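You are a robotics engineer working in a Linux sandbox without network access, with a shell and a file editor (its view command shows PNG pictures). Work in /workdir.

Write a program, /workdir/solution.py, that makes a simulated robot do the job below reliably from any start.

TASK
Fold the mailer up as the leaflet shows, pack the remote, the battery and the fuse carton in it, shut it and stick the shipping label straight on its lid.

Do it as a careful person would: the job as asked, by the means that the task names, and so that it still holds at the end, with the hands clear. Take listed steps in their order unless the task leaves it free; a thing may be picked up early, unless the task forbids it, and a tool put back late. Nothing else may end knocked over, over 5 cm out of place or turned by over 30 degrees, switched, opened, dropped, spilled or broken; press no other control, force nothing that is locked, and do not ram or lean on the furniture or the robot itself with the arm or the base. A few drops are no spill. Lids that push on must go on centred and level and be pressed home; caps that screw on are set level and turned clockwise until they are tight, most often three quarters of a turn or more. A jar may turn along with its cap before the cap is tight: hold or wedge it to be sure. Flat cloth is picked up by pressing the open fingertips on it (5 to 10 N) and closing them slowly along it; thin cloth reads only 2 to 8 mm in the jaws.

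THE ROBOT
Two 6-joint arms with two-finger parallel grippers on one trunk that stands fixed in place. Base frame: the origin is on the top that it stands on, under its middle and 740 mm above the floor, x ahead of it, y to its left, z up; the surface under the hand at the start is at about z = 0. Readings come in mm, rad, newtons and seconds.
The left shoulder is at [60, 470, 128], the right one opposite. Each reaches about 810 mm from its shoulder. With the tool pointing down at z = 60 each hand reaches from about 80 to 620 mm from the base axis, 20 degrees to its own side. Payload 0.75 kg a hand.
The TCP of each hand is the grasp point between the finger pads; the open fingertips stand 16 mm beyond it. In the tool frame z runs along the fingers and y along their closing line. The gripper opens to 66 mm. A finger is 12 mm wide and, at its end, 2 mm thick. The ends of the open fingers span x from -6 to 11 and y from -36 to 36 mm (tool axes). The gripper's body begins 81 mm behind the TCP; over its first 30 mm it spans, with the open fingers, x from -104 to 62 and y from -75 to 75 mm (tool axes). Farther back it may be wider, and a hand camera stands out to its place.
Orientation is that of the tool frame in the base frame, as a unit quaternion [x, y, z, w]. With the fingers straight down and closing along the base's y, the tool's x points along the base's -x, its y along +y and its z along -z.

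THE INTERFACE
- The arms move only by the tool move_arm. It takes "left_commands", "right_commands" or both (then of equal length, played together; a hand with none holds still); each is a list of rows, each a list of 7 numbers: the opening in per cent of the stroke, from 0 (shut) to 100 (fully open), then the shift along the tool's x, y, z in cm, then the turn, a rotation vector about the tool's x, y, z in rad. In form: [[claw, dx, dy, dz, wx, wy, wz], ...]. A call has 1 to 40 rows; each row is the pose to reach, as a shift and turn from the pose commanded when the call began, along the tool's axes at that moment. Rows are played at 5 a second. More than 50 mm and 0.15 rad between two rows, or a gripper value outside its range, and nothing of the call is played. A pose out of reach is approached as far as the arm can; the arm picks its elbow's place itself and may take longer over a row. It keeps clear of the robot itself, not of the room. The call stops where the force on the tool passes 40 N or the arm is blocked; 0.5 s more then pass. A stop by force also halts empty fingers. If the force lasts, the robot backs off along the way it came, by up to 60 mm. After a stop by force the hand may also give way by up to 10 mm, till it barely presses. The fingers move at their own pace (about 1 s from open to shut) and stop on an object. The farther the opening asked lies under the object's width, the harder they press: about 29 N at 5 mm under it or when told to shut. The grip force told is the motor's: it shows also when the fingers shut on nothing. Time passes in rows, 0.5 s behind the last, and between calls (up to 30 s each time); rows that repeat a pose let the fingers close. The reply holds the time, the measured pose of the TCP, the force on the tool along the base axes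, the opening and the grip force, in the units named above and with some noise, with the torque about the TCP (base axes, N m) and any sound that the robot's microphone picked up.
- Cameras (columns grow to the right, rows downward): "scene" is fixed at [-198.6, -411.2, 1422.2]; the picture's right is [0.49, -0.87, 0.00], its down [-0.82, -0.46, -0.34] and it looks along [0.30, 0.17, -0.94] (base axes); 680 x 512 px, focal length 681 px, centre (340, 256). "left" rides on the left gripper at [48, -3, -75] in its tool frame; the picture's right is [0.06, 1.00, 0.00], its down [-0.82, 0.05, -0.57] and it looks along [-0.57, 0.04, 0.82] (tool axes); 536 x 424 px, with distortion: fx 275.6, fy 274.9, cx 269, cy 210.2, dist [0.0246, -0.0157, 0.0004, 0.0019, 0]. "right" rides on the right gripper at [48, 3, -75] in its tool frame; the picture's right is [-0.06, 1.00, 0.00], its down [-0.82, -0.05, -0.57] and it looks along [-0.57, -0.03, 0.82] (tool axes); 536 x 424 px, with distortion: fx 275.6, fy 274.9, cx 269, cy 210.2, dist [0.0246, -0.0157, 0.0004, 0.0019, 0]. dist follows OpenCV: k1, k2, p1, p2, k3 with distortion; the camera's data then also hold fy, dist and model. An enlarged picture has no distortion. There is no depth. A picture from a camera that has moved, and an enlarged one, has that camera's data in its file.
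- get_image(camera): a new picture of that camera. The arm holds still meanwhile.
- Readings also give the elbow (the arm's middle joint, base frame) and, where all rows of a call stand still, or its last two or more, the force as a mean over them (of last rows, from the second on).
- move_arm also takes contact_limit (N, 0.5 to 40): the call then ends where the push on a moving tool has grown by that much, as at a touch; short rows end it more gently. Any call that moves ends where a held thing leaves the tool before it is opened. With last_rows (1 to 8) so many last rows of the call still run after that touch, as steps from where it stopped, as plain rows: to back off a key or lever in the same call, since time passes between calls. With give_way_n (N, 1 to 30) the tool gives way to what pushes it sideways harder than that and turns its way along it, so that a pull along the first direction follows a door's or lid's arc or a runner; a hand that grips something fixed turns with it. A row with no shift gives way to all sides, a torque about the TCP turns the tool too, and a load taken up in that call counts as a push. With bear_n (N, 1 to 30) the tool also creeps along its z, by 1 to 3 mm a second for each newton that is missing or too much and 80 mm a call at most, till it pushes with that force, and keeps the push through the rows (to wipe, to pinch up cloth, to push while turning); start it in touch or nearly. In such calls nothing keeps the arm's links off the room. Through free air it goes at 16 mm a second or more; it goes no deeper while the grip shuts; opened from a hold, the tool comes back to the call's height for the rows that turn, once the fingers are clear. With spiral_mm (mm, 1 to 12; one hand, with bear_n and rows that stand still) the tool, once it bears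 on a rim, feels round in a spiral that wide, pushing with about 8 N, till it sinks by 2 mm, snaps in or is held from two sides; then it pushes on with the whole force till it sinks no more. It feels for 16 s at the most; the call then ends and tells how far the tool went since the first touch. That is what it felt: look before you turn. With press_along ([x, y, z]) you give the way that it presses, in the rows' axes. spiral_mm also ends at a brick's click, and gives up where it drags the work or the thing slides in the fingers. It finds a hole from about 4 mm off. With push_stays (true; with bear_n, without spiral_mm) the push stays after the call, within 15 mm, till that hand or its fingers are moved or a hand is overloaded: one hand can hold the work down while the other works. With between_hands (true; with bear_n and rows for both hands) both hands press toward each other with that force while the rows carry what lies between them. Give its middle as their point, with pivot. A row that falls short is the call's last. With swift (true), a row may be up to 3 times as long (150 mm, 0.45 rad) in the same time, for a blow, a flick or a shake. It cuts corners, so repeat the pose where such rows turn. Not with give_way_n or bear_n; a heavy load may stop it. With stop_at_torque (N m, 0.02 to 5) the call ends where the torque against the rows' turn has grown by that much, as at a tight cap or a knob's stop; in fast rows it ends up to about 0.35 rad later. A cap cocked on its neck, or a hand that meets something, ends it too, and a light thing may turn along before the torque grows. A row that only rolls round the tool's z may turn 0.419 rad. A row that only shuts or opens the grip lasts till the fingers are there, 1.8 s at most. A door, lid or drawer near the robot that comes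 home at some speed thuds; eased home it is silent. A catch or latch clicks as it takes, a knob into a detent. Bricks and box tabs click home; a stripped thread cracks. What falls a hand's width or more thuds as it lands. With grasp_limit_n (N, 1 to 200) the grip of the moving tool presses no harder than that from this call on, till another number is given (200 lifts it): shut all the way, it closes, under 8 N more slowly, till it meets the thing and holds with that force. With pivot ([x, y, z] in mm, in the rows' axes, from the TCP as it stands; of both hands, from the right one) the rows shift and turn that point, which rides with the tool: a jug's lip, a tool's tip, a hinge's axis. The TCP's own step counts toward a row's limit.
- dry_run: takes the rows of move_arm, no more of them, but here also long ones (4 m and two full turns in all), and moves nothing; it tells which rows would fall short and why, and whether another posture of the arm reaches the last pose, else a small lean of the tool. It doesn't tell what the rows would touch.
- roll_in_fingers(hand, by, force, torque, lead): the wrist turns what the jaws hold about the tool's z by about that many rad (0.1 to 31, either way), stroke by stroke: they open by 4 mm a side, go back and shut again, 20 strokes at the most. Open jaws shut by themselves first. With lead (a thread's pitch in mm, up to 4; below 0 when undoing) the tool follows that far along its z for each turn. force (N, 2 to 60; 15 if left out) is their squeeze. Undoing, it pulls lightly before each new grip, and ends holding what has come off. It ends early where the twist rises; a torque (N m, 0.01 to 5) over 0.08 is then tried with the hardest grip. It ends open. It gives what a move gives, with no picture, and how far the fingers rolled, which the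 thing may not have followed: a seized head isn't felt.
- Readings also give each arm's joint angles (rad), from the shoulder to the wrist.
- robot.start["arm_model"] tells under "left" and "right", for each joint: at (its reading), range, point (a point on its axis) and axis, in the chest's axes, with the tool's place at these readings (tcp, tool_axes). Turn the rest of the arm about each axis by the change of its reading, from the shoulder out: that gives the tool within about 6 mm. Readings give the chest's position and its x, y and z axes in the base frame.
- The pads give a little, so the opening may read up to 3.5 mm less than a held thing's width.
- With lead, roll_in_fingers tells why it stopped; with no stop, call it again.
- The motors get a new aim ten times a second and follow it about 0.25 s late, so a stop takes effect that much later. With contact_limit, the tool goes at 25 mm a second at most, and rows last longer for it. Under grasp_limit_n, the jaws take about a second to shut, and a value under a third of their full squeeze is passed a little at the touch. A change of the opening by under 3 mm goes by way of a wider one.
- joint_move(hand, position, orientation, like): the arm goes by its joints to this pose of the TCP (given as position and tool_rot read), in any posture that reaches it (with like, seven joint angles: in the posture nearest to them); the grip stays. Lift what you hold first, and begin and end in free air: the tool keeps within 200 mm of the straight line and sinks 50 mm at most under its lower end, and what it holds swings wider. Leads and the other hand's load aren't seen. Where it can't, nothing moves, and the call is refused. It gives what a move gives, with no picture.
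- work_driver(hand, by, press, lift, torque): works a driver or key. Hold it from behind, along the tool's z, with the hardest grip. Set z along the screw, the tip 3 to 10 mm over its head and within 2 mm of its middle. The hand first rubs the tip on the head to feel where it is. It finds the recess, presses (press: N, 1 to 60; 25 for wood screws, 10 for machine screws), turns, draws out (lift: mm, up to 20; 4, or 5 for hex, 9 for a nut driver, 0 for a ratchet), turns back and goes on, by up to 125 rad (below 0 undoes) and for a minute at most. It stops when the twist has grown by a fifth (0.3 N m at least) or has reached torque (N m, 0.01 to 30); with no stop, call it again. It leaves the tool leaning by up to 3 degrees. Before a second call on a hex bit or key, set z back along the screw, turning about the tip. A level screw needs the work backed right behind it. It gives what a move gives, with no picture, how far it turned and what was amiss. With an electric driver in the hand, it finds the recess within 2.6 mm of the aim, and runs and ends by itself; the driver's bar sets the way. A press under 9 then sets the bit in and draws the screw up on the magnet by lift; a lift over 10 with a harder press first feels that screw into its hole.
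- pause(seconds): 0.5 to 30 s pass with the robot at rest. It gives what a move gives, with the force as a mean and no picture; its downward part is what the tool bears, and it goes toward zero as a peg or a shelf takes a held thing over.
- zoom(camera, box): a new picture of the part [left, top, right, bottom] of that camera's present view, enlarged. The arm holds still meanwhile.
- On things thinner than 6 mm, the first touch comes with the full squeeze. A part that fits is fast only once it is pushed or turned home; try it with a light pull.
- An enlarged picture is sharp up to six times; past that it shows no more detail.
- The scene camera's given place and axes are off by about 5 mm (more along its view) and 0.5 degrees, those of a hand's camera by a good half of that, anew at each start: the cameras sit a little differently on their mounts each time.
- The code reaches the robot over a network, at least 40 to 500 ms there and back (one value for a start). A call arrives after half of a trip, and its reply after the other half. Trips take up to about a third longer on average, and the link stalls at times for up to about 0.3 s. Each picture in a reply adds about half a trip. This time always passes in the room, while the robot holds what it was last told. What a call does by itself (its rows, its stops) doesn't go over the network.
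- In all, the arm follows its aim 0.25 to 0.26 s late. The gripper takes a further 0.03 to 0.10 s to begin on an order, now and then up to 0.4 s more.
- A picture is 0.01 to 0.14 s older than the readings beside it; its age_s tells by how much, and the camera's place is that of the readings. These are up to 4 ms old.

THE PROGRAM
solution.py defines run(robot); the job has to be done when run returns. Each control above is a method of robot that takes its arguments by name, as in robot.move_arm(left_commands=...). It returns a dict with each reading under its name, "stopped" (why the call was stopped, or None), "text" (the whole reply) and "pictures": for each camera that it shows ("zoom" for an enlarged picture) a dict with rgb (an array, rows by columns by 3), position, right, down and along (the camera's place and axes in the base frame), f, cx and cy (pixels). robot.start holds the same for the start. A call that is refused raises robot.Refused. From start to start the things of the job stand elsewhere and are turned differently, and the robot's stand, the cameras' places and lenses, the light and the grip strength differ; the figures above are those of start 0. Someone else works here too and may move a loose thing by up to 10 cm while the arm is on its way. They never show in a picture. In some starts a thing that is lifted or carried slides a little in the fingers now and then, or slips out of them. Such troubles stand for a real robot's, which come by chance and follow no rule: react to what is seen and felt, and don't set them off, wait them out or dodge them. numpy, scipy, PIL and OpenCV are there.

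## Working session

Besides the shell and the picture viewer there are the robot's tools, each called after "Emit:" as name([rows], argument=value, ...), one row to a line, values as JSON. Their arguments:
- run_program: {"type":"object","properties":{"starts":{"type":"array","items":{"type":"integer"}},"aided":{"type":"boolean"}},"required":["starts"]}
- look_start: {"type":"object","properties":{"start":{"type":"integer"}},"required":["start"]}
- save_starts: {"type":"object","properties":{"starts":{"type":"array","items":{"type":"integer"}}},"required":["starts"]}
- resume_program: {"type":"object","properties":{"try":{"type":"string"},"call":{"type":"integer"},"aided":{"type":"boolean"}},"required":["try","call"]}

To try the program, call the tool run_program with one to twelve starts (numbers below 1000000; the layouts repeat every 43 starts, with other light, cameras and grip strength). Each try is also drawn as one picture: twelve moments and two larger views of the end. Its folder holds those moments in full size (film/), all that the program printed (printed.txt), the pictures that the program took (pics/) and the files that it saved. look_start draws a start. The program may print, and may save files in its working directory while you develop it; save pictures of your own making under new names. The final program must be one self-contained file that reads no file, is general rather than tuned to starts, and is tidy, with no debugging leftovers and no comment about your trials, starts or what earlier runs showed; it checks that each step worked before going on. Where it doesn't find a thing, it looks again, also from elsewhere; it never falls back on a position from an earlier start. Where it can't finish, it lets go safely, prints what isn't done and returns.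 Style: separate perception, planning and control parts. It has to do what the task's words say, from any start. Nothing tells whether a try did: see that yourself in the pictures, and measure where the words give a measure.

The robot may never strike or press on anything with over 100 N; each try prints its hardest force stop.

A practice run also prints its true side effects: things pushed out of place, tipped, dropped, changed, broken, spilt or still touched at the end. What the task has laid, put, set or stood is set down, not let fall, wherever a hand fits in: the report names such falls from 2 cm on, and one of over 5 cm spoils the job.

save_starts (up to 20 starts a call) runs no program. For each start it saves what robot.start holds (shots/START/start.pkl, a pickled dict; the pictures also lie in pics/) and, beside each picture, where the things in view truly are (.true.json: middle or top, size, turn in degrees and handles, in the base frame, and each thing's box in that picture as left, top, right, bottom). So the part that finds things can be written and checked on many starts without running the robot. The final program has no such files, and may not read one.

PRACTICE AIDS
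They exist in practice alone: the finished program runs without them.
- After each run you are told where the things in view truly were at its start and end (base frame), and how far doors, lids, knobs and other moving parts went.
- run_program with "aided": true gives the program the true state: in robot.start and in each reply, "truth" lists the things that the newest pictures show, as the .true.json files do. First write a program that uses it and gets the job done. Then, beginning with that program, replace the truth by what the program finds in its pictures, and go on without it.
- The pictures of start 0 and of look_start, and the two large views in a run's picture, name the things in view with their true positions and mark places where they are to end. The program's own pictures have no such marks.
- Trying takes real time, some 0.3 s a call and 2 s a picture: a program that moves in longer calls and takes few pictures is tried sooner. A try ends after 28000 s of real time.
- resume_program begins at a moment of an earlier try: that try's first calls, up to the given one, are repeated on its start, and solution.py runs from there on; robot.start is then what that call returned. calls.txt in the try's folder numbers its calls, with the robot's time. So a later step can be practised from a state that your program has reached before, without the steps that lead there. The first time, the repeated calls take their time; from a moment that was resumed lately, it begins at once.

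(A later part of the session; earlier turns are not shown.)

```bash
cd /workdir && cat src/33_steps.py
```

```text
# ---- The folds. Card springs back by nearly half, so each crease is taken far past its final angle and held there.
OUTER, RIM, INNER, WING = ('outer', 1), ('rim', 1), ('inner', 1), ('wing', 1)
LATCHED = {OUTER: 90, RIM: 87, INNER: 93, ('front ear', 1): 90, ('back ear', 1): 90}
# The least angles at which a fold counts as made.
WALL_UP, WALL_STILL_UP, EAR_IN, SIDE_UP, WING_IN, TUCK_BENT, TUCK_IN = 68, 56, 70, 78, 82, 48, 72
# Slopes of the lid, from lying flat behind the box.
LID_BACK, LID_DOWN, LID_SHUT = 80, 152, 177
BACKWARD = (0, -1)


def touch(panel, point, angles, force=(0, 0, 0), **hand):
    """The way to a point of a panel, with a push; both are given as for the panel lying flat."""
    frame = panel_frame(panel, angles)
    return way(frame(point), push=frame.R @ force, **hand)


def wall_grip(angle, u):
    return touch('front', (u, -109, CARD / 2), {'front': angle}, lean=(8, 0))


def raise_front(plan, angles):
    """Pins the floor, pries the front wall's edge off the table by friction, then gets under it and folds it over."""
    pin, edge = way((-50, 32, 2.5), (30, 30), -90), vec(50, -129.5, 0)
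    pry = dict(lean=(0, -10), opening=STROKE, finger=BACKWARD)

    def under(angle, force=0, opening=STROKE):
        return touch('front', (50, -115, 0), {'front': angle}, UP * force, lean=(0, -22), opening=opening, finger=BACKWARD)

    plan.go([way((50, -138, 100), **pry)], [way((110, 20, 110), (20, 22), -90), pin.but(45)], speed=FAST)
    plan.hold(pin, 27)
    if angles['front'] < 14:
        plan.go([way(edge + (0, -6, z), **pry) for z in (20, 10)], learn=0.4)
        plan.go([way(edge + (0, v, 0), push=(0, force, -5), **pry) for v, force in ((-6, 0), (0, 0), (1, 18))], brace=0.4, speed=30)
        plan.go([touch('front', edge + (0, 1, 0.2), {'front': a}, (0, 18, 4.5 * min(1, a / 12)), **pry)
                 for a in (1.4, 5, *np.linspace(10, 55, 6))], brace=0.4, speed=50)
        plan.go([touch('front', edge - (0, 14, 0), {'front': 55}, **pry)], brace=0.4, speed=80)
    plan.go([way((50, -138, z), (0, -22), 0, STROKE, BACKWARD) for z in (55, 6)])
    plan.go([under(6)] + [under(a, min(5.5, a / 10), np.interp(a, (60, 100), (66, 36))) for a in np.linspace(25, 140, 7)]
            + [under(149, 6.5, 34)], brace=0.5, speed=80, wait=6)
    plan.go([under(a, 0, 40) for a in (128, 110, 93, 75)], brace=0.5)
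    plan.expect({'front': 84})
    plan.leave([plan.worker.but(50)], [pin, pin.but(95), way((130, 20, 150), (20, 22), -90)])


def raise_back(plan, angles):
    """Breaks the back crease by lifting the floor at the front wall, then folds wall and lid over by a wing."""
    pin, side_pin = way((60, 100, 2.5), (30, 5), -90), way((222, 10, 2.5), (22, 0), 0, STROKE)
    hook = dict(lean=(22, 18), camera=-20, opening=STROKE, finger=(0.34, 0.94))

    def grip(lift, opening, out=48):
        hinge = Frame((0, 59, CARD / 2), rot_x(-lift * DEG))
        point = hinge(panel_frame('front', angles)((45, -59 - out, CARD / 2)) - hinge.p)
        return way(point, (8, angles['front'] - 90 + lift), 0, opening, push=UP * min(lift / 6, 2.3))

    def under(angle, force=0):
        return touch(WING, (100, 215, 0), {'back': angle}, UP * force, **hook)

    if angles['back'] < 12:
        plan.go([grip(0, 40, 110), grip(0, 40)], [pin.but(110), pin.but(25)], speed=FAST)
        plan.hold(pin, 20)
        plan.go([grip(0, 0)])
        plan.go([grip(a, 0) for a in (10, 20, 32, 45)], speed=80, wait=1.5)
        plan.go([grip(30, 0), grip(20, 0).but()])
        plan.go(helper=[pin, pin.but(4), pin.but(40), side_pin.but(70)])
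        plan.go([grip(10, 0).but(), grip(0, 0)], speed=60)
        plan.hold(side_pin, 25)
        plan.go([grip(0, 40)])
        plan.go([grip(0, 40, 100)])
    else:
        plan.go(helper=[side_pin.but(100)], speed=FAST)
        plan.hold(side_pin, 25)
        plan.go([way((200, 200, 130), **hook)])
    start = max(angles['back'] - 12, 8)
    plan.go([way((125, 215, 115), **hook), way((110, 246, 95), **hook), way((110, 246, 15), **hook)])
    plan.go([under(start)] + [under(a, min(2, a / 25)) for a in np.linspace(start + 17, 151, 10)], brace=0.5, speed=120, wait=6)
    plan.go([under(a) for a in (135, 115, 95, 75)], brace=0.5)
    plan.expect({'back': 82})
    plan.leave([way((195, 105, 190), **hook)], [side_pin, side_pin.but(30)])


def fold_ears(plan, angles):
    """Pins the floor, with the hand keeping the lid back, and pushes this side's ears in with shut fingers."""
    pin, aside = way((40, 25, 2.5), (10, 10), 90), way((190, -20, 130), (22, -5), 60)
    over, low = way((45, -15, 100), (10, -5), 90), way((40, -8, 25), (10, 0), 90)
    between = way((185, -10, 110), (30, 0), 10)
    plan.go([between] * 3, [aside, over, low], speed=FAST)
    plan.hold(pin, 25)
    for wall, end, postures in (('back', 1, ((40, 30, 28), (0, -7, -8), (20, 37, 40))),
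                                ('front', -1, ((0, 19, 27), (-25, -16, -2), (0, 50, 42)))):
        ear = wall + ' ear', 1

        def behind(angle, out=None, height=20 + 4 * end, force=0):
            point = (95 + (out or np.interp(angle, (0, 60), (50, 43))), end * (59 + height), -4)
            *lean, camera = (np.interp(angle, (0, 50, 90), some) for some in postures)
            slope = 64 if wall == 'back' else np.interp(angle, (0, 20, 90, 120), (angles[wall], 82, 80, 68))
            return touch(ear, point, {ear: angle, wall: slope}, UP * force, lean=lean, camera=camera)

        if angles[ear] < EAR_IN:
            start = min(angles[ear], 40) - 28
            plan.go([behind(start + 50, 80, 88), behind(start, 72, 88), behind(start, 58, 70), behind(start, 54)], learn=0.3)
            plan.go([behind(a, force=2.3 * (a > 10)) for a in np.linspace(start + 28, 142, 9)], brace=0.5, speed=70, wait=3)
            plan.go([behind(a) for a in (125, 106, 86, 65)] + [behind(50, 65, 40), behind(40, 75, 88)], brace=0.5, speed=100)
            plan.expect({ear: 85, wall: min(angles[wall], 70)})
    plan.done.add(('ears', plan.hand))
    plan.leave([between] * 4, [pin, low, over, aside])


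def under_side(outer, curl, u, force=0, v=0):
    return touch(INNER, (u, v, 0), {OUTER: outer, RIM: curl / 2, INNER: curl / 2}, UP * force,
                 lean=(22, -8 * min(1, outer / 45)), camera=90, opening=STROKE, finger=(1, 0))


def break_side(plan, angles):
    """The helper lifts the mailer by its front wall, so that the worker gets under the side and bends it up."""
    def grip(up, opening, force=0):
        return wall_grip(88, 26).but(up, opening, -UP * force)

    found = wall_grip(angles['front'], 26)
    plan.go([way((256, -25, z), (20, 0), 90, STROKE, (1, 0)) for z in (130, 70, 8)],
            [BESIDE, found.but(50, 40), found.but(0, 40)], speed=FAST)
    for helper, speed in ((grip(0, 25), 160), (grip(0, 0), 160), (grip(30, 0), 60)):
        plan.go(helper=[helper], speed=speed)
    plan.go([under_side(4, 0, 238, v=-25)], speed=60)
    plan.go([under_side(a, 5, u, force, -25) for a, u, force in ((15, 234, 1), (30, 230, 1.5), (45, 228, 1.5), (60, 228, 1.5))],
            [grip(15, 0), grip(0, 0, 6), grip(0, 0, 7)], speed=70, wait=0.5)
    plan.go([under_side(40, 0, 228), under_side(16, 0, 234), under_side(14, 0, 262)], [grip(0, 0)])
    plan.go(helper=[grip(0, 30)])
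    plan.expect({OUTER: 24, 'front': 84})
    plan.leave([plan.worker.but(60)], [grip(50, 30), BESIDE])


def pull_upright(plan, role, wall, start):
    """One hand pinches a wall's ear and draws it down, so that the wall stands square. Gives the ways to let go."""
    ear, end = (wall + ' ear', 1), 1 if wall == 'back' else -1

    def grip(angle, opening, turned=87):
        return touch(ear, (138, end * 89, CARD / 2), {wall: angle, ear: turned},
                     lean=(1, -15 + end * (83 - angle)), camera=90 + end * (90 - turned), opening=opening)

    plan.go(**{role: [grip(max(start, 80), 34, 82).but(62), grip(start, 34, 82)]})
    plan.go(**{role: [grip(start, 0, 82)]})
    plan.go(**{role: [grip((start + 90) / 2, 0), grip(90.5, 0).but(push=-3 * UP)]}, speed=40)
    return [grip(90, 12), grip(90, 26), grip(88, 26), grip(85, 26).but(62)]


def astride(finger, u, z, lean, opening, inward=0, down=4):
    """A way with the fingers closing across a side wall, given by the outer tip (1), the inner (-1) or their middle."""
    return way((u, -2, z), (lean, -9), 88, opening, (finger, 0), (-inward, 0, -down))


OFF_SIDE = way((190, -20, 130), (15, -10), 80)


def raise_side(plan, angles):
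    """Pins the floor, raises this side and bends its inner wall over the ears, to end astride the outer wall."""
    pin, outer, curl = way((50, -5, 2.5), (8, -5), 90), angles[OUTER], angles[RIM] + angles[INNER]
    if curl > 62:
        rise = [touch(OUTER, (163, -2, -7), {OUTER: a}, lean=np.interp(a, (40, 80), (34, 20)) * vec(1, 0), camera=88,
                      opening=STROKE, finger=(1, 0)) for a in np.linspace(outer - 5, 78, 4)]
        entry = [Way(rise[0].frame.shifted(by), STROKE) for by in ((45, 0, 95), (25, 0, 35), (0, 0, 0))]
    else:
        entry = [under_side(outer - 10, curl - 6, u) for u in (262, 234)]
        entry.insert(0, entry[0].but(max(130 - entry[0].frame.p[2], 0)))
        rise = [under_side(a, curl + 5, u, 1.4) for a, u in ((30, 230), (45, 226), (60, 222), (75, 220)) if a > outer]
        rise += [astride(1, *spot) for spot in ((98, 121, 22, 40, 2, 0), (78, 116, 22, 34, 3, 1), (61, 106, 22, 34, 3, 3),
                                                (53, 90, 22, 30, 2), (52, 80, 22, 30, 1))[int(max(curl, 0) / 20):]]
        # The inner finger takes over from the outer one.
        rise += [astride(1, 52, 80, 22, 20, 1), astride(1, 52, 80, 20, 8, 1), astride(-1, 46, 84, 10, 8, 1)]
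        rise += [astride(-1, 50, 94, 6, opening, 1, 3) for opening in (8, 18, 28, 38, 48, 58, 66)]
    plan.go([OFF_SIDE.but(opening=34)], [OFF_SIDE, pin.but(98)], speed=FAST)
    plan.hold(pin, 25)
    for wall in ('front', 'back'):
        if angles[wall] < 77 and curl <= 62:
            plan.go(pull_upright(plan, 'worker', wall, angles[wall]))
    plan.go(entry[:2], speed=FAST)
    plan.go(entry[2:] + rise, brace=0.5, speed=85)
    plan.go([astride(-1, 52, 80, 20, 66), astride(-1, 50, 78, 19, 56)], brace=0.5, speed=60)
    plan.go(helper=[pin, pin.but(6), way((70, -8, 90), (8, -8), 90)] + [OFF_SIDE] * int(angles['outer', -1] > SIDE_UP))


def latch_side(plan):
    """Pinches the double wall and rocks it, bearing down, till the tabs click in; then presses the rim home."""
    plan.go([astride(0, 95, 27, 4, 0)])
    plan.go([astride(0, 95, 27, 4, 0, down=force) for force in (14, 24)])
    plan.go([astride(0, 95, 27, -12, 0, down=24)], turn=0.3, till_clicks=2)
    for z in (25, 23, 21):
        plan.go([astride(0, 95, z, lean, 0, down=24) for lean in (7, -12)], turn=0.4, till_clicks=2)
    plan.go([astride(0, 95, 25, -5, 18, down=0)])
    plan.go([astride(0, 95, z, 2, 30, down=0) for z in (25, 92)])
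    rim = way((93, -18, 74), (11, -6))
    plan.go([rim.but(14)], learn=0.3)
    plan.go([rim.but(1), rim.but(push=-UP * 15), rim.but(push=-UP * 27)], speed=40, wait=0.4)
    plan.go([rim.but(1), rim.but(30)])


def roll_side(plan, angles):
    """Rolls this side over the ears and latches it. The ears fit under the rim only while their walls stand square."""
    way_out = []
    if angles[OUTER] > SIDE_UP:
        plan.go([OFF_SIDE.but(opening=44)] + [astride(0, 88, z, 4, 44, down=0) for z in (100, 27)], learn=0.3)
    else:
        raise_side(plan, angles)
        if angles['outer', -1] <= SIDE_UP:
            plan.go(helper=pull_upright(plan, 'helper', 'front', np.clip(angles['front'], 78, 85)))
            way_out = pull_upright(plan, 'helper', 'back', 78) + [OFF_SIDE]
        plan.go([astride(-1, *spot) for spot in ((50, 70, 18, 52), (52, 62, 13, 48), (54, 54, 8, 45), (57, 46, 4, 42), (59, 36, 2, 40))], speed=50)
    plan.go([astride(-1, *spot) for spot in ((65, 29, 2, 34), (73, 26, 2, 26), (81, 26, 3, 18), (88, 27, 4, 12))], speed=50)
    latch_side(plan)
    plan.expect({**LATCHED, 'front': 86, 'back': 85})
    plan.done.add(('latched', plan.hand))
    plan.leave(helper=way_out)


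def hold_box(plan, worker, force=26):
    """The helper pins the box, by the floor or once packed by a rim, while the worker comes near. Gives its way back."""
    if 'packed' in plan.done:
        pin = way((94.5, -10, 75), (47, 9), -90, push=(-3, 0, 0))
        near = [way((200, -20, 140), (25, 8), -90), way((125, -10, 97), (47, 9), -90)]
    else:
        pin = way((5, -13, 2.5), (2, -8), 90)
        near = [way((190, -65, 130), (15, -8), 90), way((15, -65, 100), (2, -8), 90), pin.but(92)]
    plan.go(worker, near, speed=FAST)
    plan.hold(pin, force)
    return [pin.but(), pin.but(15), *near[::-1]]


def fold_wing(plan, angles):
    """Pushes this side's wing in with one finger and pinches it against the lid."""
    def behind(angle, opening=STROKE, out=47, force=0):
        give = np.interp(angle, (60, 115), (1, 0)) * (force > 0)  # back wall and lid bend forward under the push
        bent = {'back': angles['back'] + (91 - angles['back']) * give, 'lid': angles['lid'] + 12 * give, WING: angle}
        return touch(WING, (87.2 + out, np.interp(angle, (60, 115), (184, 194)), 0), bent, UP * force,
                     lean=(55, 8), opening=opening, finger=BACKWARD)

    start, between = angles[WING], way((220, 10, 150), (25, 8), 0, STROKE)
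    way_back = hold_box(plan, [between, behind(min(start + 30, 45), out=110)])
    plan.go([behind(start - 25, out=90), behind(start - 25, out=54)], learn=0.3)
    plan.go([behind(a, force=3.5 * (a > start)) for a in np.linspace(start, 115, 7)], brace=0.5, speed=70)
    plan.go([behind(a, 48 * np.sin(a * DEG) + 5 + (160 - a) * 0.3) for a in np.linspace(125, 160, 5)], speed=50, wait=1.5)
    plan.go([behind(140, 50), behind(120), behind(100), behind(80), behind(60, out=70), behind(40, out=110)], brace=0.5, speed=110)
    plan.expect({WING: 91})
    plan.leave([between], way_back)


def lean_lid(plan, angles):
    """Bends the lid back, so that its wings leave the way into the box free."""
    def on_flap(slope, force=0, u=55):
        return touch('tuck', (u, 268, CARD + 1), {'back': 84, 'lid': slope - 84}, -UP * force, lean=(20, -14))

    start = angles['back'] + angles['lid']
    way_back = hold_box(plan, [on_flap(start + 10, u=u).but(up) for u, up in ((150, 25), (150, 25), (55, 8))])
    plan.go([on_flap(slope, 2) for slope in np.linspace(start, 40, 5)], brace=0.5, speed=100, wait=1)
    plan.go([on_flap(slope) for slope in (55, 70, 86)], brace=0.5)
    plan.expect({'back': 86, 'lid': -16})
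    plan.leave([on_flap(86, u=150).but(25)], way_back)


def on_tuck(rise, tuck, out, lean, force=0, back=90, u=-45):
    """The way to the tuck flap's outer face, for the lid standing `rise` degrees above level."""
    return touch('tuck', (u, 244.5 + out, -1), {'back': back, 'lid': 180 - back - rise, 'tuck': tuck}, UP * force, lean=lean)


def crease_lid(plan, angles):
    """Lays the lid down and bends the tuck flap over the front wall and then on by its edge."""
    def on_edge(rise, tuck, lean, ahead=0):
        edge = panel_frame('tuck', {'back': 90, 'lid': 90 - rise, 'tuck': tuck})((-45, 309.3, 0))
        return way(edge - (0, 22 * np.tan((27 + lean) * DEG) + 1.5 + ahead, 22), (32, lean), push=vec(0, 3.5, -1) * (not ahead))

    start, bent = 180 - angles['back'] - angles['lid'], angles['tuck']
    behind = [on_tuck(start + 9, bent, 50, (38, 12), 0, angles['back'], u) for u in (140, 15)]
    way_back = hold_box(plan, [way((220, 80, 220), (25, 10)), *behind])
    plan.go([on_tuck(rise, bent, np.interp(rise, (0, 90), (42, 50)), (32 + rise / 15, rise / 4 - 10), 2, u=min(rise * 0.66 - 45, 15))
             for rise in (110, 100, 90, 80, 70, 60, 48, 36, 24, 12, 2) if rise < start + 5], brace=1, speed=80)
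    plan.go([on_tuck(rise, max(tuck, bent), 48, (32, -12), 6) for rise, tuck in ((2, 20), (3, 40), (5, 60))], brace=1, speed=50, wait=1.5)
    plan.go([on_tuck(rise, tuck, 48, (32, -5)) for rise, tuck in ((4, 35), (15, 25), (30, 22), (42, 20))], brace=1, speed=120)
    plan.go([on_edge(50, 20, 0, 25), on_edge(34, 28, 8, 20)], brace=1, speed=120)
    plan.go([on_edge(*stage) for stage in ((34, 34, 8), (38, 55, 5), (44, 75, 0), (50, 95, -5), (56, 114, -8))], brace=1, speed=45, wait=1.5)
    plan.go([on_edge(52, 90, -8, 1), on_edge(47, 66, -8, 1), on_edge(47, 60, -10, 20)], brace=1, speed=100)
    plan.expect({'lid': 45, 'tuck': 61})
    plan.leave([way((130, -115, 160), (25, -8))], way_back)


def tuck_in(plan, angles):
    """Folds the tuck flap under and lowers the lid till the flap is behind the front wall."""
    start, bent = 180 - angles['back'] - angles['lid'], angles['tuck']
    way_back = hold_box(plan, [on_tuck(start, bent - 25, 50, (32, -10), 0, angles['back'], u) for u in (120, -45)])
    plan.go([on_tuck(rise, tuck, 50, (30, np.interp(tuck - rise, (30, 85), (-10, -24))), (tuck - bent) / 10, 84)
             for rise, tuck in ((start, bent), (47, 85), (46, 103), (44, 117), (34, 118), (25, 112))], brace=1, speed=45)
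    plan.go([on_tuck(23, 85, 42, (32, -22), 0, 88), way((-20, -95, 110), (20, -15))], brace=1)
    plan.expect({'lid': 80, 'tuck': 95})
    plan.leave([way((120, -95, 170), (15, -10))], way_back)


def press_lid(plan, angles):
    """Pushes the lid home."""
    def on_lid(rise, force=0):
        return touch('lid', (0, 229.5, -1), {'back': 86, 'lid': 94 - rise}, UP * force, lean=(15, 0))

    start = 180 - angles['back'] - angles['lid']
    way_back = hold_box(plan, [on_lid(start + 12).but(20), on_lid(start + 8)], 20)
    plan.go([on_lid(rise) for rise in np.linspace(start, 3, 3)], speed=60)
    plan.go([on_lid(-1, 10)], wait=2)
    plan.expect({'lid': 181 - angles['back'], 'tuck': 84})
    plan.leave([on_lid(0), on_lid(0).but(50)], way_back)


def next_step(mailer):
    """The leaflet's first step that is still to do and the hands that may do it; None when it is time to pack or to label."""
    angles = mailer.angles
    open_sides = [hand for hand in HANDS if ('latched', hand) not in mailer.done]
    for wall, step in (('front', raise_front), ('back', raise_back)):
        ears_out = max(angles[wall + ' ear', s] for s in (1, -1)) < 30
        if len(open_sides) == 2 and ears_out and angles[wall] < WALL_UP:
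            return step, HANDS
    for hand in open_sides:
        least = EAR_IN - 12 * (('ears', hand) in mailer.done)
        if min(angles[ear, SIDE[hand]] for ear in ('front ear', 'back ear')) < least and angles['outer', SIDE[hand]] < 14:
            return fold_ears, [hand]
    if open_sides:
        raised = [hand for hand in open_sides if angles['outer', SIDE[hand]] >= 14]
        return (roll_side, raised) if raised else (break_side, open_sides)
    for hand in HANDS:
        if angles['wing', SIDE[hand]] < WING_IN and angles['lid'] < 30:
            return fold_wing, [hand]
    slope = angles['back'] + angles['lid']
    if 'packed' not in mailer.done:
        return (lean_lid, HANDS) if slope > LID_BACK else (None, ())
    if slope < LID_DOWN or angles['tuck'] < TUCK_IN:
        return (tuck_in if angles['tuck'] > TUCK_BENT else crease_lid), HANDS
    return (press_lid, HANDS) if slope < LID_SHUT else (None, ())


def next_plans(mailer):
    step, hands = next_step(mailer)
    plans = [Plan(hand, mailer.done) for hand in hands]
    for plan in plans:
        step(plan, as_seen_by(plan.hand, mailer.angles))
    return plans
```

```bash
cd /workdir && cat src/36_handling.py src/40_control.py
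```

```text
# ---- Looking round, and handling the items and the label
SURVEY = [way((250, -150, 260), (5, 0), -90, STROKE), way((165, 0, 165), (25, -20), -35, STROKE), HOME,
          way((160, 40, 160), (15, 15), 35, STROKE), way((270, 70, 270), (5, 0), 90, STROKE)]
CLOSE_SURVEY = [way((150, -30, 100), (20, -25), -35, STROKE), way((135, 40, 90), (3, -6), -6, STROKE),
                way((160, 130, 120), (15, 28), 35, STROKE), way((190, 20, 100), (31, 5), 0, STROKE), HOME]
WIDE_SURVEY = [way((u, v, 285), camera=camera, opening=STROKE)
               for u, v, camera in ((250, -150, -90), (420, 60, -90), (200, -120, 45), (270, 70, 90))]
FAR_LOOK, CLOSE_LOOK = 170, 90


def near_shoulder(hand, goal, height):
    """A way on the line from the shoulder to the goal, close enough in for the arm to swing round freely."""
    out = (goal.frame.p - SHOULDER[hand])[:2]
    return Way(Frame((*(SHOULDER[hand][:2] + unit(out) * np.clip(np.linalg.norm(out), 270, 330)), height), goal.frame.R), goal.opening)


def with_mailer(room, mailer):
    points = mailer.frame(mailer.points())
    for name, low, high in (('walls', 12, 80), ('lid', 80, 260)):
        some = points[(points[:, 2] > low) & (points[:, 2] <= high)]
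        if len(some):
            room = room.adding(name, map_discs(some, 6), some[:, 2].max())
    return room


def item_grip(name, lean):
    return way((0, 0, 6), (0, -lean), 90, ITEMS[name][0] + 16)


def spare(room, hand, ways):
    """The mm to spare for a hand that may come close to things."""
    return min(room.gaps(swept({hand: ways})).min() - 3, reach_slack({hand: ways})[0])


def best_item_grip(room, name, item):
    """The hand for an item, the item's frame turned to suit that hand, the hand's lean, and the mm to spare."""
    def merit(option):
        hand, _, lean, slack = option
        return min(slack, 16) + min(slack, 60) / 30 - lean / 3 - np.linalg.norm(item.p - SHOULDER[hand]) / 100

    return max(((hand, frame, lean, spare(room.without(name), hand, [item_grip(name, lean).but(up).placed(frame) for up in (0, 40)]))
                for hand, frame, lean in product(HANDS, (item, item @ on_table(0, 0, np.pi)), (10, 19))), key=merit)


def nudges(room, name, item):
    """Pushes that bring an item toward where it can be gripped, as (merit, hand, ways, its frame by then), the best first."""
    options, others = [], room.without(name)
    for quarter, length in product(range(4), (60, 110)):
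        along = (item.R @ rot_z(quarter * np.pi / 2))[:, 0]
        pushed = item.shifted(length * along)
        gain = min(best_item_grip(room, name, pushed)[3], 30) - length / 10
        free = others.gaps(pushed(along_edges(rectangle(ITEMS[name]), 10)[0])).min()
        for hand, lean, camera, aside in product(HANDS, (-20, 5, 22, 38), (90, -90), (0, -12, 12)):
            x, y, _ = SHOULDER[hand] - item.p
            start = item.p - along * ITEMS[name][quarter % 2] / 2 + 5 * UP + aside * np.cross(along, UP)
            ways = [way(start + along * by + UP * up, unit((x, y)) * lean, np.arctan2(y, x) / DEG + camera)
                    for by, up in ((-12 - abs(lean) / 2, 45), (-12 - abs(lean) / 2, 0), (length - 5, 0), (length - 15, 45))]
            slack = spare(others, hand, ways)
            options.append((gain + 3 * min(slack, free, 6) + min(slack, 25) - abs(lean) / 10 - abs(aside), hand, ways, pushed))
    return sorted(options, key=lambda option: -option[0])


def best_viewpoint(room, hand, point, height, camera):
    """A way from which the hand's camera sees the point clear of the fingers, turned as nearly as can be as asked."""
    def viewpoint(bearing, lean):
        R = hand_axes(unit((SHOULDER[hand] - point)[:2]) * lean, bearing)
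        return Way(Frame(point + R @ (0.1 * height + 12, 0, -height), R), STROKE)

    def merit(option):
        return min(room.slack({hand: [viewpoint(*option)]})[0], AMPLE) - abs(option[0] - camera) / 30 - option[1] / 10

    return viewpoint(*max(product(camera + np.arange(-180, 180, 30), (0, 15, 30)), key=merit))


def parking_place(room, name, hand, item, lean, wanted):
    """A frame for an item that is clear of the points where room is wanted, and can be got to in a straight line."""
    here = pose_of(item)
    poses = here + corners(np.arange(-300, 301, 20), np.arange(-300, 301, 20), np.arange(-60, 61, 30) * DEG)
    others, outline = room.without(name), along_edges(rectangle(ITEMS[name]), 20)[0]
    ways = {hand: [item_grip(name, lean)]}
    clear = Room().adding('wanted', map_discs(wanted, 12), 100).gaps(carried(outline, poses)).min(1)
    slack = [others.slack(ways, poses, outline), clear - 20]
    slack += [others.slack({hand: [item_grip(name, lean).but(40)]}, here + (poses - here) * share, outline + UP * 40) + 10
              for share in (0.25, 0.5, 0.75)]
    score = np.minimum(np.min(slack, 0), 20) - np.linalg.norm((poses - here) * (1, 1, 40), axis=1) / 25
    return on_table(*poses[score.argmax()])


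def packing_place(name, packed):
    """An item's frame in the box: as far as can be from those in it already, or on top of them if there is no room."""
    half = ITEMS[name][0] / 2
    places = np.arange(half - 75, 76 - half)
    spans = [frame(rectangle(ITEMS[other]))[:, 0] for other, frame in packed.items()]
    gaps = np.min([200 - places, *(np.maximum(span.min() - places, places - span.max()) - half for span in spans)], 0)
    return Frame((places[gaps.argmax()], 2, CARD + ITEMS[name][2] * (gaps.max() < 0)))


def packing_ways(name, hand, lean, place):
    """The ways into the box, down to the place, and out. Near a side wall the hand tilts, so that its fingers clear it."""
    (u, v, _), (width, length, _) = place.p, ITEMS[name]
    tilt = -np.sign(u) * np.interp(abs(u) + width / 2, (52, 75), (0, 18)) * DEG
    put = item_grip(name, lean).but(opening=width - 5).placed(place @ Frame(UP * (0.5 + abs(np.sin(tilt)) * width / 2), rot_y(tilt)))
    over = [Way(Frame(p, put.frame.R), put.opening) for p in ((0.6 * u, -55, 114), (0.6 * u, v, 104))]
    way_in = [way((200, -70, 125), (5, -12), 90, put.opening).on_side_of(hand), *over]
    down = [put.placed(Frame((-0.3 * u, 0, 26))), put.but(8), put]
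    # A long item goes against the back wall, to leave room for the tuck flap.
    down.append(put.placed(Frame((0, 7 * (length > 80), 0))))
    loose = down[-1].but(opening=width + 6).placed(Frame((9 * tilt, 0, 0)))
    return way_in, down, [w.but(opening=loose.opening) for w in (loose, down[0], *way_in[::-1])]


LABEL_SPOT = 15, 187, 0
LABEL_GRIPS = {(bend, s * skew, camera) for (bend, skew), s, camera in
               product(((75, 0), (70, 25), (60, 0), (55, 25), (52, 45), (50, 65), (35, 65)), (1, -1), (0, 180))}


def label_pinch(skew):
    """Where on the label the fingers pinch, turned so that the hand comes from -y."""
    return on_table(12 * np.sin(skew * DEG), FEEDER_LIP - 5 - 6 * abs(np.sin(skew * DEG)), skew * DEG)


def peel_label(bend, skew, camera):
    """Ways in the label's frame: to its free end, under it to bend it up and pinch it, and off the feeder."""
    lip = Frame((0, FEEDER_LIP, 0))
    pinch = lip @ Frame(R=rot_x(-bend * DEG)) @ lip.inverse() @ label_pinch(skew) @ way((0, 0, 0), (0, -90), camera).frame
    touching = min(18 / np.tan((bend - 6.5) * DEG) - LABEL[1] / 2 - FEEDER_LIP, -10)

    def lower_tip(y, z, opening):
        return Way(pinch.shifted(vec(0, y, z) + rot_x(-bend * DEG) @ UP * opening / 2), opening)

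    return ([lower_tip(-30, z, 60) for z in (60, -20)],
            [lower_tip(*spot) for spot in ((touching, -18, 60), (0.8 * touching, -11, 50), (0.45 * touching, -4, 40))]
            + [lower_tip(0, 0, opening) for opening in (30, 22, 14, 7, 0, 0)],
            [lower_tip(10, 21, 0), lower_tip(35, 76, 0)])


def show_label(hand, skew, camera):
    """The way that shows the held label to the other hand, and the frame in which the label should then be."""
    in_hand = (label_pinch(skew) @ way((0, 0, 0), (0, -90), camera).frame).inverse()
    ways = [way((20, 0, 170), (18, 0), bearing).on_side_of(hand) for bearing in (70, -70)]
    shown = min(ways, key=lambda w: (w.frame @ in_hand).R[0, 2] * SIDE[hand])
    return shown, shown.frame @ in_hand


def stick_label(plan, target, held_at, camera):
    """Holds the lid down, lets the label's far end touch, lays it back, draws the finger out and wipes it down."""
    pinch, s = target @ held_at, SIDE[plan.hand]
    free = held_at.local(rectangle(LABEL))[:, 1].max()
    crossing = pinch.R[0, 1] * s > 0.2  # the worker comes from the helper's side
    pin = way((68, target.p[1] + 28 * crossing, target.p[2] - 1), (28, 36) if crossing else (40, 16), -90)

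    def lower_tip(v, z, opening=0):
        return way((0, v, z), (0, -42), camera, opening, BACKWARD).placed(pinch).on_side_of(plan.hand)

    def wipe(u, v, up=0):
        return way(target((u, v, up - 2)) * (s, 1, 1), (20, 0), push=-UP * 6 * (not up))

    plan.go([lower_tip(20, free + 45)], [way((200, 0, 150), (25, 5), -90), pin.but(30)])
    plan.hold(pin, 14)
    plan.go([lower_tip(0.3 * free, 0.75 * free + 10)], learn=0.4)
    plan.go([lower_tip(0.32 * free, 0.75 * free), lower_tip(0.22 * free, 0.43 * free), lower_tip(7, 6)], speed=40)
    plan.go([lower_tip(7, 6, opening) for opening in (8, 16, 24)] + [lower_tip(-34, 9, 24), lower_tip(-44, 36, 24)], speed=40)
    plan.go([wipe(0, 30, 60)], by_joints=True)
    plan.go([wipe(0, 30, 12)], learn=0.3)
    strokes = [(0, 30), (0, -35), (12, -35), (12, 35), (23, 35), (23, -35), (-12, -35), (-12, 35), (-23, 35), (-23, -35)]
    plan.go([wipe(*spot) for spot in strokes], speed=60)
    plan.leave([wipe(-23, -35, 40)], [pin, pin.but(30), way((200, 0, 150), (25, 5), -90)])


def hands_apart(plan):
    """About the least gap between the hands at the ends of a plan's moves."""
    now, gaps = {hand: HOME.on_side_of(hand) for hand in HANDS}, []
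    for ways, _ in plan.moves:
        now.update({hand: some[-1] for hand, some in ways.items()})
        gaps.append(np.linalg.norm(now['left'].points()[:, None] - now['right'].points(), axis=-1).min())
    return min(gaps)


def label_place(mailer):
    """The label's frame on the shut lid, in the mailer's frame."""
    return Frame(panel_frame('lid', mailer.angles)(LABEL_SPOT))


def label_plan(mailer, hand, grip, turns, slip=Frame()):
    plan, (_, skew, camera) = Plan(hand), grip
    stick_label(plan, label_place(mailer) @ on_table(0, 0, turns * np.pi), slip @ label_pinch(skew), camera)
    return plan


def label_options(room, label, mailer, movable=False):
    """Ways to take the label and stick it on, as (merit, hand, grip, half turns on the lid), the best first."""
    options, around = [], with_mailer(room, mailer)
    for hand, grip in product(HANDS, LABEL_GRIPS):
        near, pinch, off = ([w.placed(label) for w in ways] for ways in peel_label(*grip))
        slack = min(around.without('feeder').slack({hand: near + pinch[-1:] + off})[0],
                    around.gaps(np.concatenate([w.frame(GRIPPER_WIRE) for w in near + pinch])).min() - 8)
        for turns in (0, 1) if slack > -30 else ():
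            plan = label_plan(mailer, hand, grip, turns)
            laying = room.slack(plan.ways(), STATIONS[::37] if movable else pose_of(mailer.frame)[None]).max()
            least = min(slack, laying, hands_apart(plan) - 15, AMPLE)
            options.append((least - abs(grip[1]) / 8 - max(grip[0] - 60, 0) / 3 - 2 * turns, hand, grip, turns))
    return sorted(options, reverse=True)


def last_steps(room, mailer, items, label):
    """As coming_steps, for all that follows the folding: shutting, labelling and packing."""
    shut = mailer.changed(on_table(*BEST_STATION), {'back': 90, 'lid': 90, 'tuck': 90})
    options = label_options(room, label, shut, movable=True)
    choices = [[label_plan(shut, *option[1:]).ways() for option in options if option[0] > options[0][0] - 2.5]]
    for name, item in items.items():
        hand, _, lean, _ = best_item_grip(room, name, item)
        choices.append([{hand: packing_ways(name, hand, lean, packing_place(name, {}))[0]}])
    steps = list(coming_steps(mailer.changed(done=['packed'])))
    return steps[:1] + [(some, mailer.points()) for some in choices if some] + steps[1:]


# ======================================================================
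# Control
# ======================================================================
class Blocked(Exception):
    """A force, or the end of their reach, stopped the hands."""


class CannotGoOn(Exception):
    """The job can't be finished."""


class Arm:
    """Turns true hand frames into commands, allowing for the joints' errors, friction and give."""
    PLAY = vec(2.8, 16, 9.2, 3.3, 4, 3.3) / 1000
    STIFFNESS = vec(170, 270, 320, 65, 200, 50) * 1000
    ENDS = vec(-3.03, -1.79, 0.05, -3.03, -1.81, -3.03), vec(3.03, 1.21, 3.08, 3.03, 2.18, 3.03)

    def __init__(self, hand, reply):
        self.hand, self.model = hand, ArmModel(hand)
        self.read(reply)
        self.mount = self.told_mount = (self.tcp @ Frame(TIP)).inverse() @ View(reply['pictures'][hand]).frame
        self.sent = self.tcp
        self.aim = Way(self.frame, min(self.width, STROKE))
        self.wanted, self.lean, self.bias = self.q, np.zeros(6), np.zeros(6)

    def read(self, reply):
        self.tcp = Frame(reply[self.hand + '_position'], Rotation.from_quat(reply[self.hand + '_tool_rot']).as_matrix())
        self.q = inverse(self.hand, self.tcp)
        self.width = reply[self.hand + '_width']

    @property
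    def frame(self):
        return self.model.frame(self.q)

    def command(self, way):
        q = self.model.angles(way.frame)
        give = np.zeros(6)
        if way.push.any():
            here = forward(self.hand, q)(TIP)
            levers = np.array([forward(self.hand, q + d)(TIP) - here for d in np.eye(6) * 1e-4]) / 1e-4
            give = levers @ way.push / self.STIFFNESS
        pressing_in_place = way.push.any() and np.allclose(q, self.wanted, atol=1e-6)
        self.lean = np.clip(self.lean + (q - self.wanted) / 0.0015, -1, 1) * (not pressing_in_place)
        self.wanted = q
        out = np.linalg.norm((way.frame((0, 0, -150)) - SHOULDER[self.hand])[:2])
        sag = vec(0, (400 - out) * 3e-5, 0, 0, 0, 0)
        return forward(self.hand, np.clip(q + self.lean * self.PLAY + give + sag - self.bias, *self.ENDS))

    def camera(self, q):
        return self.model.frame(q) @ self.model.camera_turn @ self.mount

    def by_joints(self, ways):
        """The same ways with others between them, so that each joint turns evenly."""
        route = [self.aim]
        for goal in ways:
            ends = route[-1].frame, goal.frame
            a, b = map(self.model.angles, ends)
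            count = int(np.abs(b - a).max() / 0.14) + 2
            for q, z in zip(np.linspace(a, b, count)[1:-1], np.linspace(ends[0].p[2], ends[1].p[2], count)[1:-1]):
                frame = self.model.frame(q)
                route.append(Way(frame.shifted(UP * max(z - frame.p[2], 0)), goal.opening))
            route.append(goal)
        return route[1:]

    def rest(self):
        """The command that leaves the joints where they are, with no pull against their friction."""
        self.lean = np.zeros(6)
        return self.command(self.aim)

    def rows(self, commands):
        steps = [(self.sent.inverse() @ w.frame, np.clip(w.opening / STROKE, 0, 1) * 100) for w in commands]
        return [[float(x) for x in (claw, *step.p / 10, *rot_vector(step.R))] for step, claw in steps]


ROW_LIMITS = vec(49, 0.146)


def step_size(a, b, limits):
    step = a.frame.inverse() @ b.frame
    return max(vec(np.linalg.norm(step.p), np.linalg.norm(rot_vector(step.R))) / limits)


def rows_between(last, goal, limits):
    return max(1, int(np.ceil(max(step_size(last[hand], goal[hand], limits) for hand in HANDS) - 0.02)))


class Rig:
    """Both arms, the cameras and the microphone."""

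    def __init__(self, robot):
        self.robot, self.clicks = robot, 0
        self.arms = {hand: Arm(hand, robot.start) for hand in HANDS}
        self.scene = View(robot.start['pictures']['scene'])

    def __getitem__(self, hand):
        return self.arms[hand]

    def commands(self, ways, speed, turn):
        """Each hand's commanded frame and opening, row by row."""
        rows, legs = [], max(map(len, ways.values()), default=1)
        for i in range(legs):
            last = {hand: self[hand].aim for hand in HANDS}
            goal = {hand: ways[hand][i] if i < len(ways.get(hand, ())) else last[hand] for hand in HANDS}
            count = rows_between(last, goal, (speed / 5, turn / 5))
            eased = [count - 0.45, count - 0.13] if i == legs - 1 and rows_between(last, goal, (9, 0.04)) > count else []
            for k in vec(*range(1, count), *eased, count) / count:
                rows.append({})
                for hand, arm in self.arms.items():
                    a, b = last[hand], goal[hand]
                    arm.aim = Way(a.frame.toward(b.frame, k), b.opening, a.push + (b.push - a.push) * k)
                    rows[-1][hand] = Way(arm.command(arm.aim) if hand in ways else arm.rest(), b.opening)
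        return rows

    def within_limits(self, rows):
        """The row last sent and these, with others between them where a step is longer than the robot takes."""
        fine = [{hand: Way(self[hand].sent, 0) for hand in HANDS}]
        for row in rows:
            last, parts = fine[-1], rows_between(fine[-1], row, ROW_LIMITS)
            fine += [{hand: Way(last[hand].frame.toward(w.frame, (i + 1) / parts), w.opening) for hand, w in row.items()}
                     for i in range(parts)]
        return fine

    def play(self, rows):
        """Plays the rows. Where a call ends early for a harmless reason, the next one takes up from there."""
        while rows:
            rows = self.within_limits(rows)
            reply = self.robot.move_arm(**{hand + '_commands': self[hand].rows([row[hand] for row in rows[1:41]]) for hand in HANDS})
            self.clicks += (reply.get('heard') or '').count('click')
            let_go = re.search(r'stopped in row (\d+).*left the tool', reply['text'])
            short = re.findall(r'(left|right) hand out of reach.*?row (\d+).*?short by ([\d.]+) mm and ([\d.]+) rad', reply['text'])
            played = max(1, int(let_go[1]) - 1) if let_go else int(short[0][1]) if short else min(40, len(rows) - 1)
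            missed = {hand: max(vec(float(shift), float(turn)) / ROW_LIMITS) for hand, _, shift, turn in short}
            for hand, arm in self.arms.items():
                arm.read(reply)
                before, last = rows[played - 1][hand], rows[played][hand]
                share = min(missed.get(hand, 0) / max(step_size(before, last, ROW_LIMITS), 1e-6), 1)
                arm.sent = arm.tcp if reply['stopped'] else last.frame.toward(before.frame, share)
            if (reply['stopped'] and not let_go) or max(missed.values(), default=0) > 0.45:
                for arm in self.arms.values():
                    arm.wanted, arm.aim = arm.q, Way(arm.frame, arm.aim.opening)
                raise Blocked(reply['stopped'] or 'a pose is out of reach')
            rows = rows[played + 1:]

    def move(self, ways, speed=160, turn=0.68, learn=0, wait=0, by_joints=False, till_clicks=np.inf, within=np.inf):
        """Takes the hands through their ways together, at mm and rad a second; learns that share of the final error."""
        if self.clicks >= till_clicks:
            return
        if by_joints:
            ways = {hand: self[hand].by_joints(some) for hand, some in ways.items()}
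        self.play(self.commands(ways, speed, turn))
        for arm in map(self.arms.get, ways):
            if np.linalg.norm(arm.frame.p - arm.aim.frame.p) > within:
                raise Blocked(f'the {arm.hand} hand missed its place')
            if not arm.aim.push.any():
                arm.bias += learn * np.clip(arm.q - arm.wanted, -0.015, 0.015)
        if wait:
            self.play(self.commands({}, speed, turn) * int(wait * 5))

    def perform(self, moves, frame=Frame()):
        for ways, how in moves:
            self.move({hand: [w.placed(frame) for w in some] for hand, some in ways.items()}, **how)

    def swing(self, hand, *ways, learn=0):
        self.move({hand: ways}, FAST, 0.73, learn, by_joints=True)

    def let_go(self):
        """Both hands ease off, open a little and rise."""
        loose = {hand: Way(arm.frame, min(arm.width + 12, STROKE)) for hand, arm in self.arms.items()}
        self.move({hand: [w] * 3 + [w.but(max(170 - w.frame.p[2], 0))] for hand, w in loose.items()}, speed=80)

    def look(self, hand):
        """A view from a hand's camera, with the frame that it truly has."""
        arm = self[hand]
        view = View(self.robot.get_image(camera=hand)['pictures'][hand])
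        view.hand, view.q = hand, inverse(hand, view.frame @ arm.told_mount.inverse() @ Frame(-TIP))
        view.frame = arm.camera(view.q)
        if arm.mount is not arm.told_mount:
            self.hide_fingers(view)
        return view

    def hide_fingers(self, view):
        arm = self[view.hand]
        for finger in both_fingers(FINGER, arm.width):
            view.hide((view.frame @ arm.mount.inverse())(finger))

    def overview(self):
        """The scene camera's view of the table, enlarged."""
        at = self.scene.project(corners((-60, 700), (-600, 600), [0]))
        height, width = self.scene.free.shape
        box = [int(x) for x in (*np.maximum(at.min(0), 0), *np.minimum(at.max(0), (width, height)))]
        return View(self.robot.zoom(camera='scene', box=box)['pictures']['zoom'], self.scene.frame)
```

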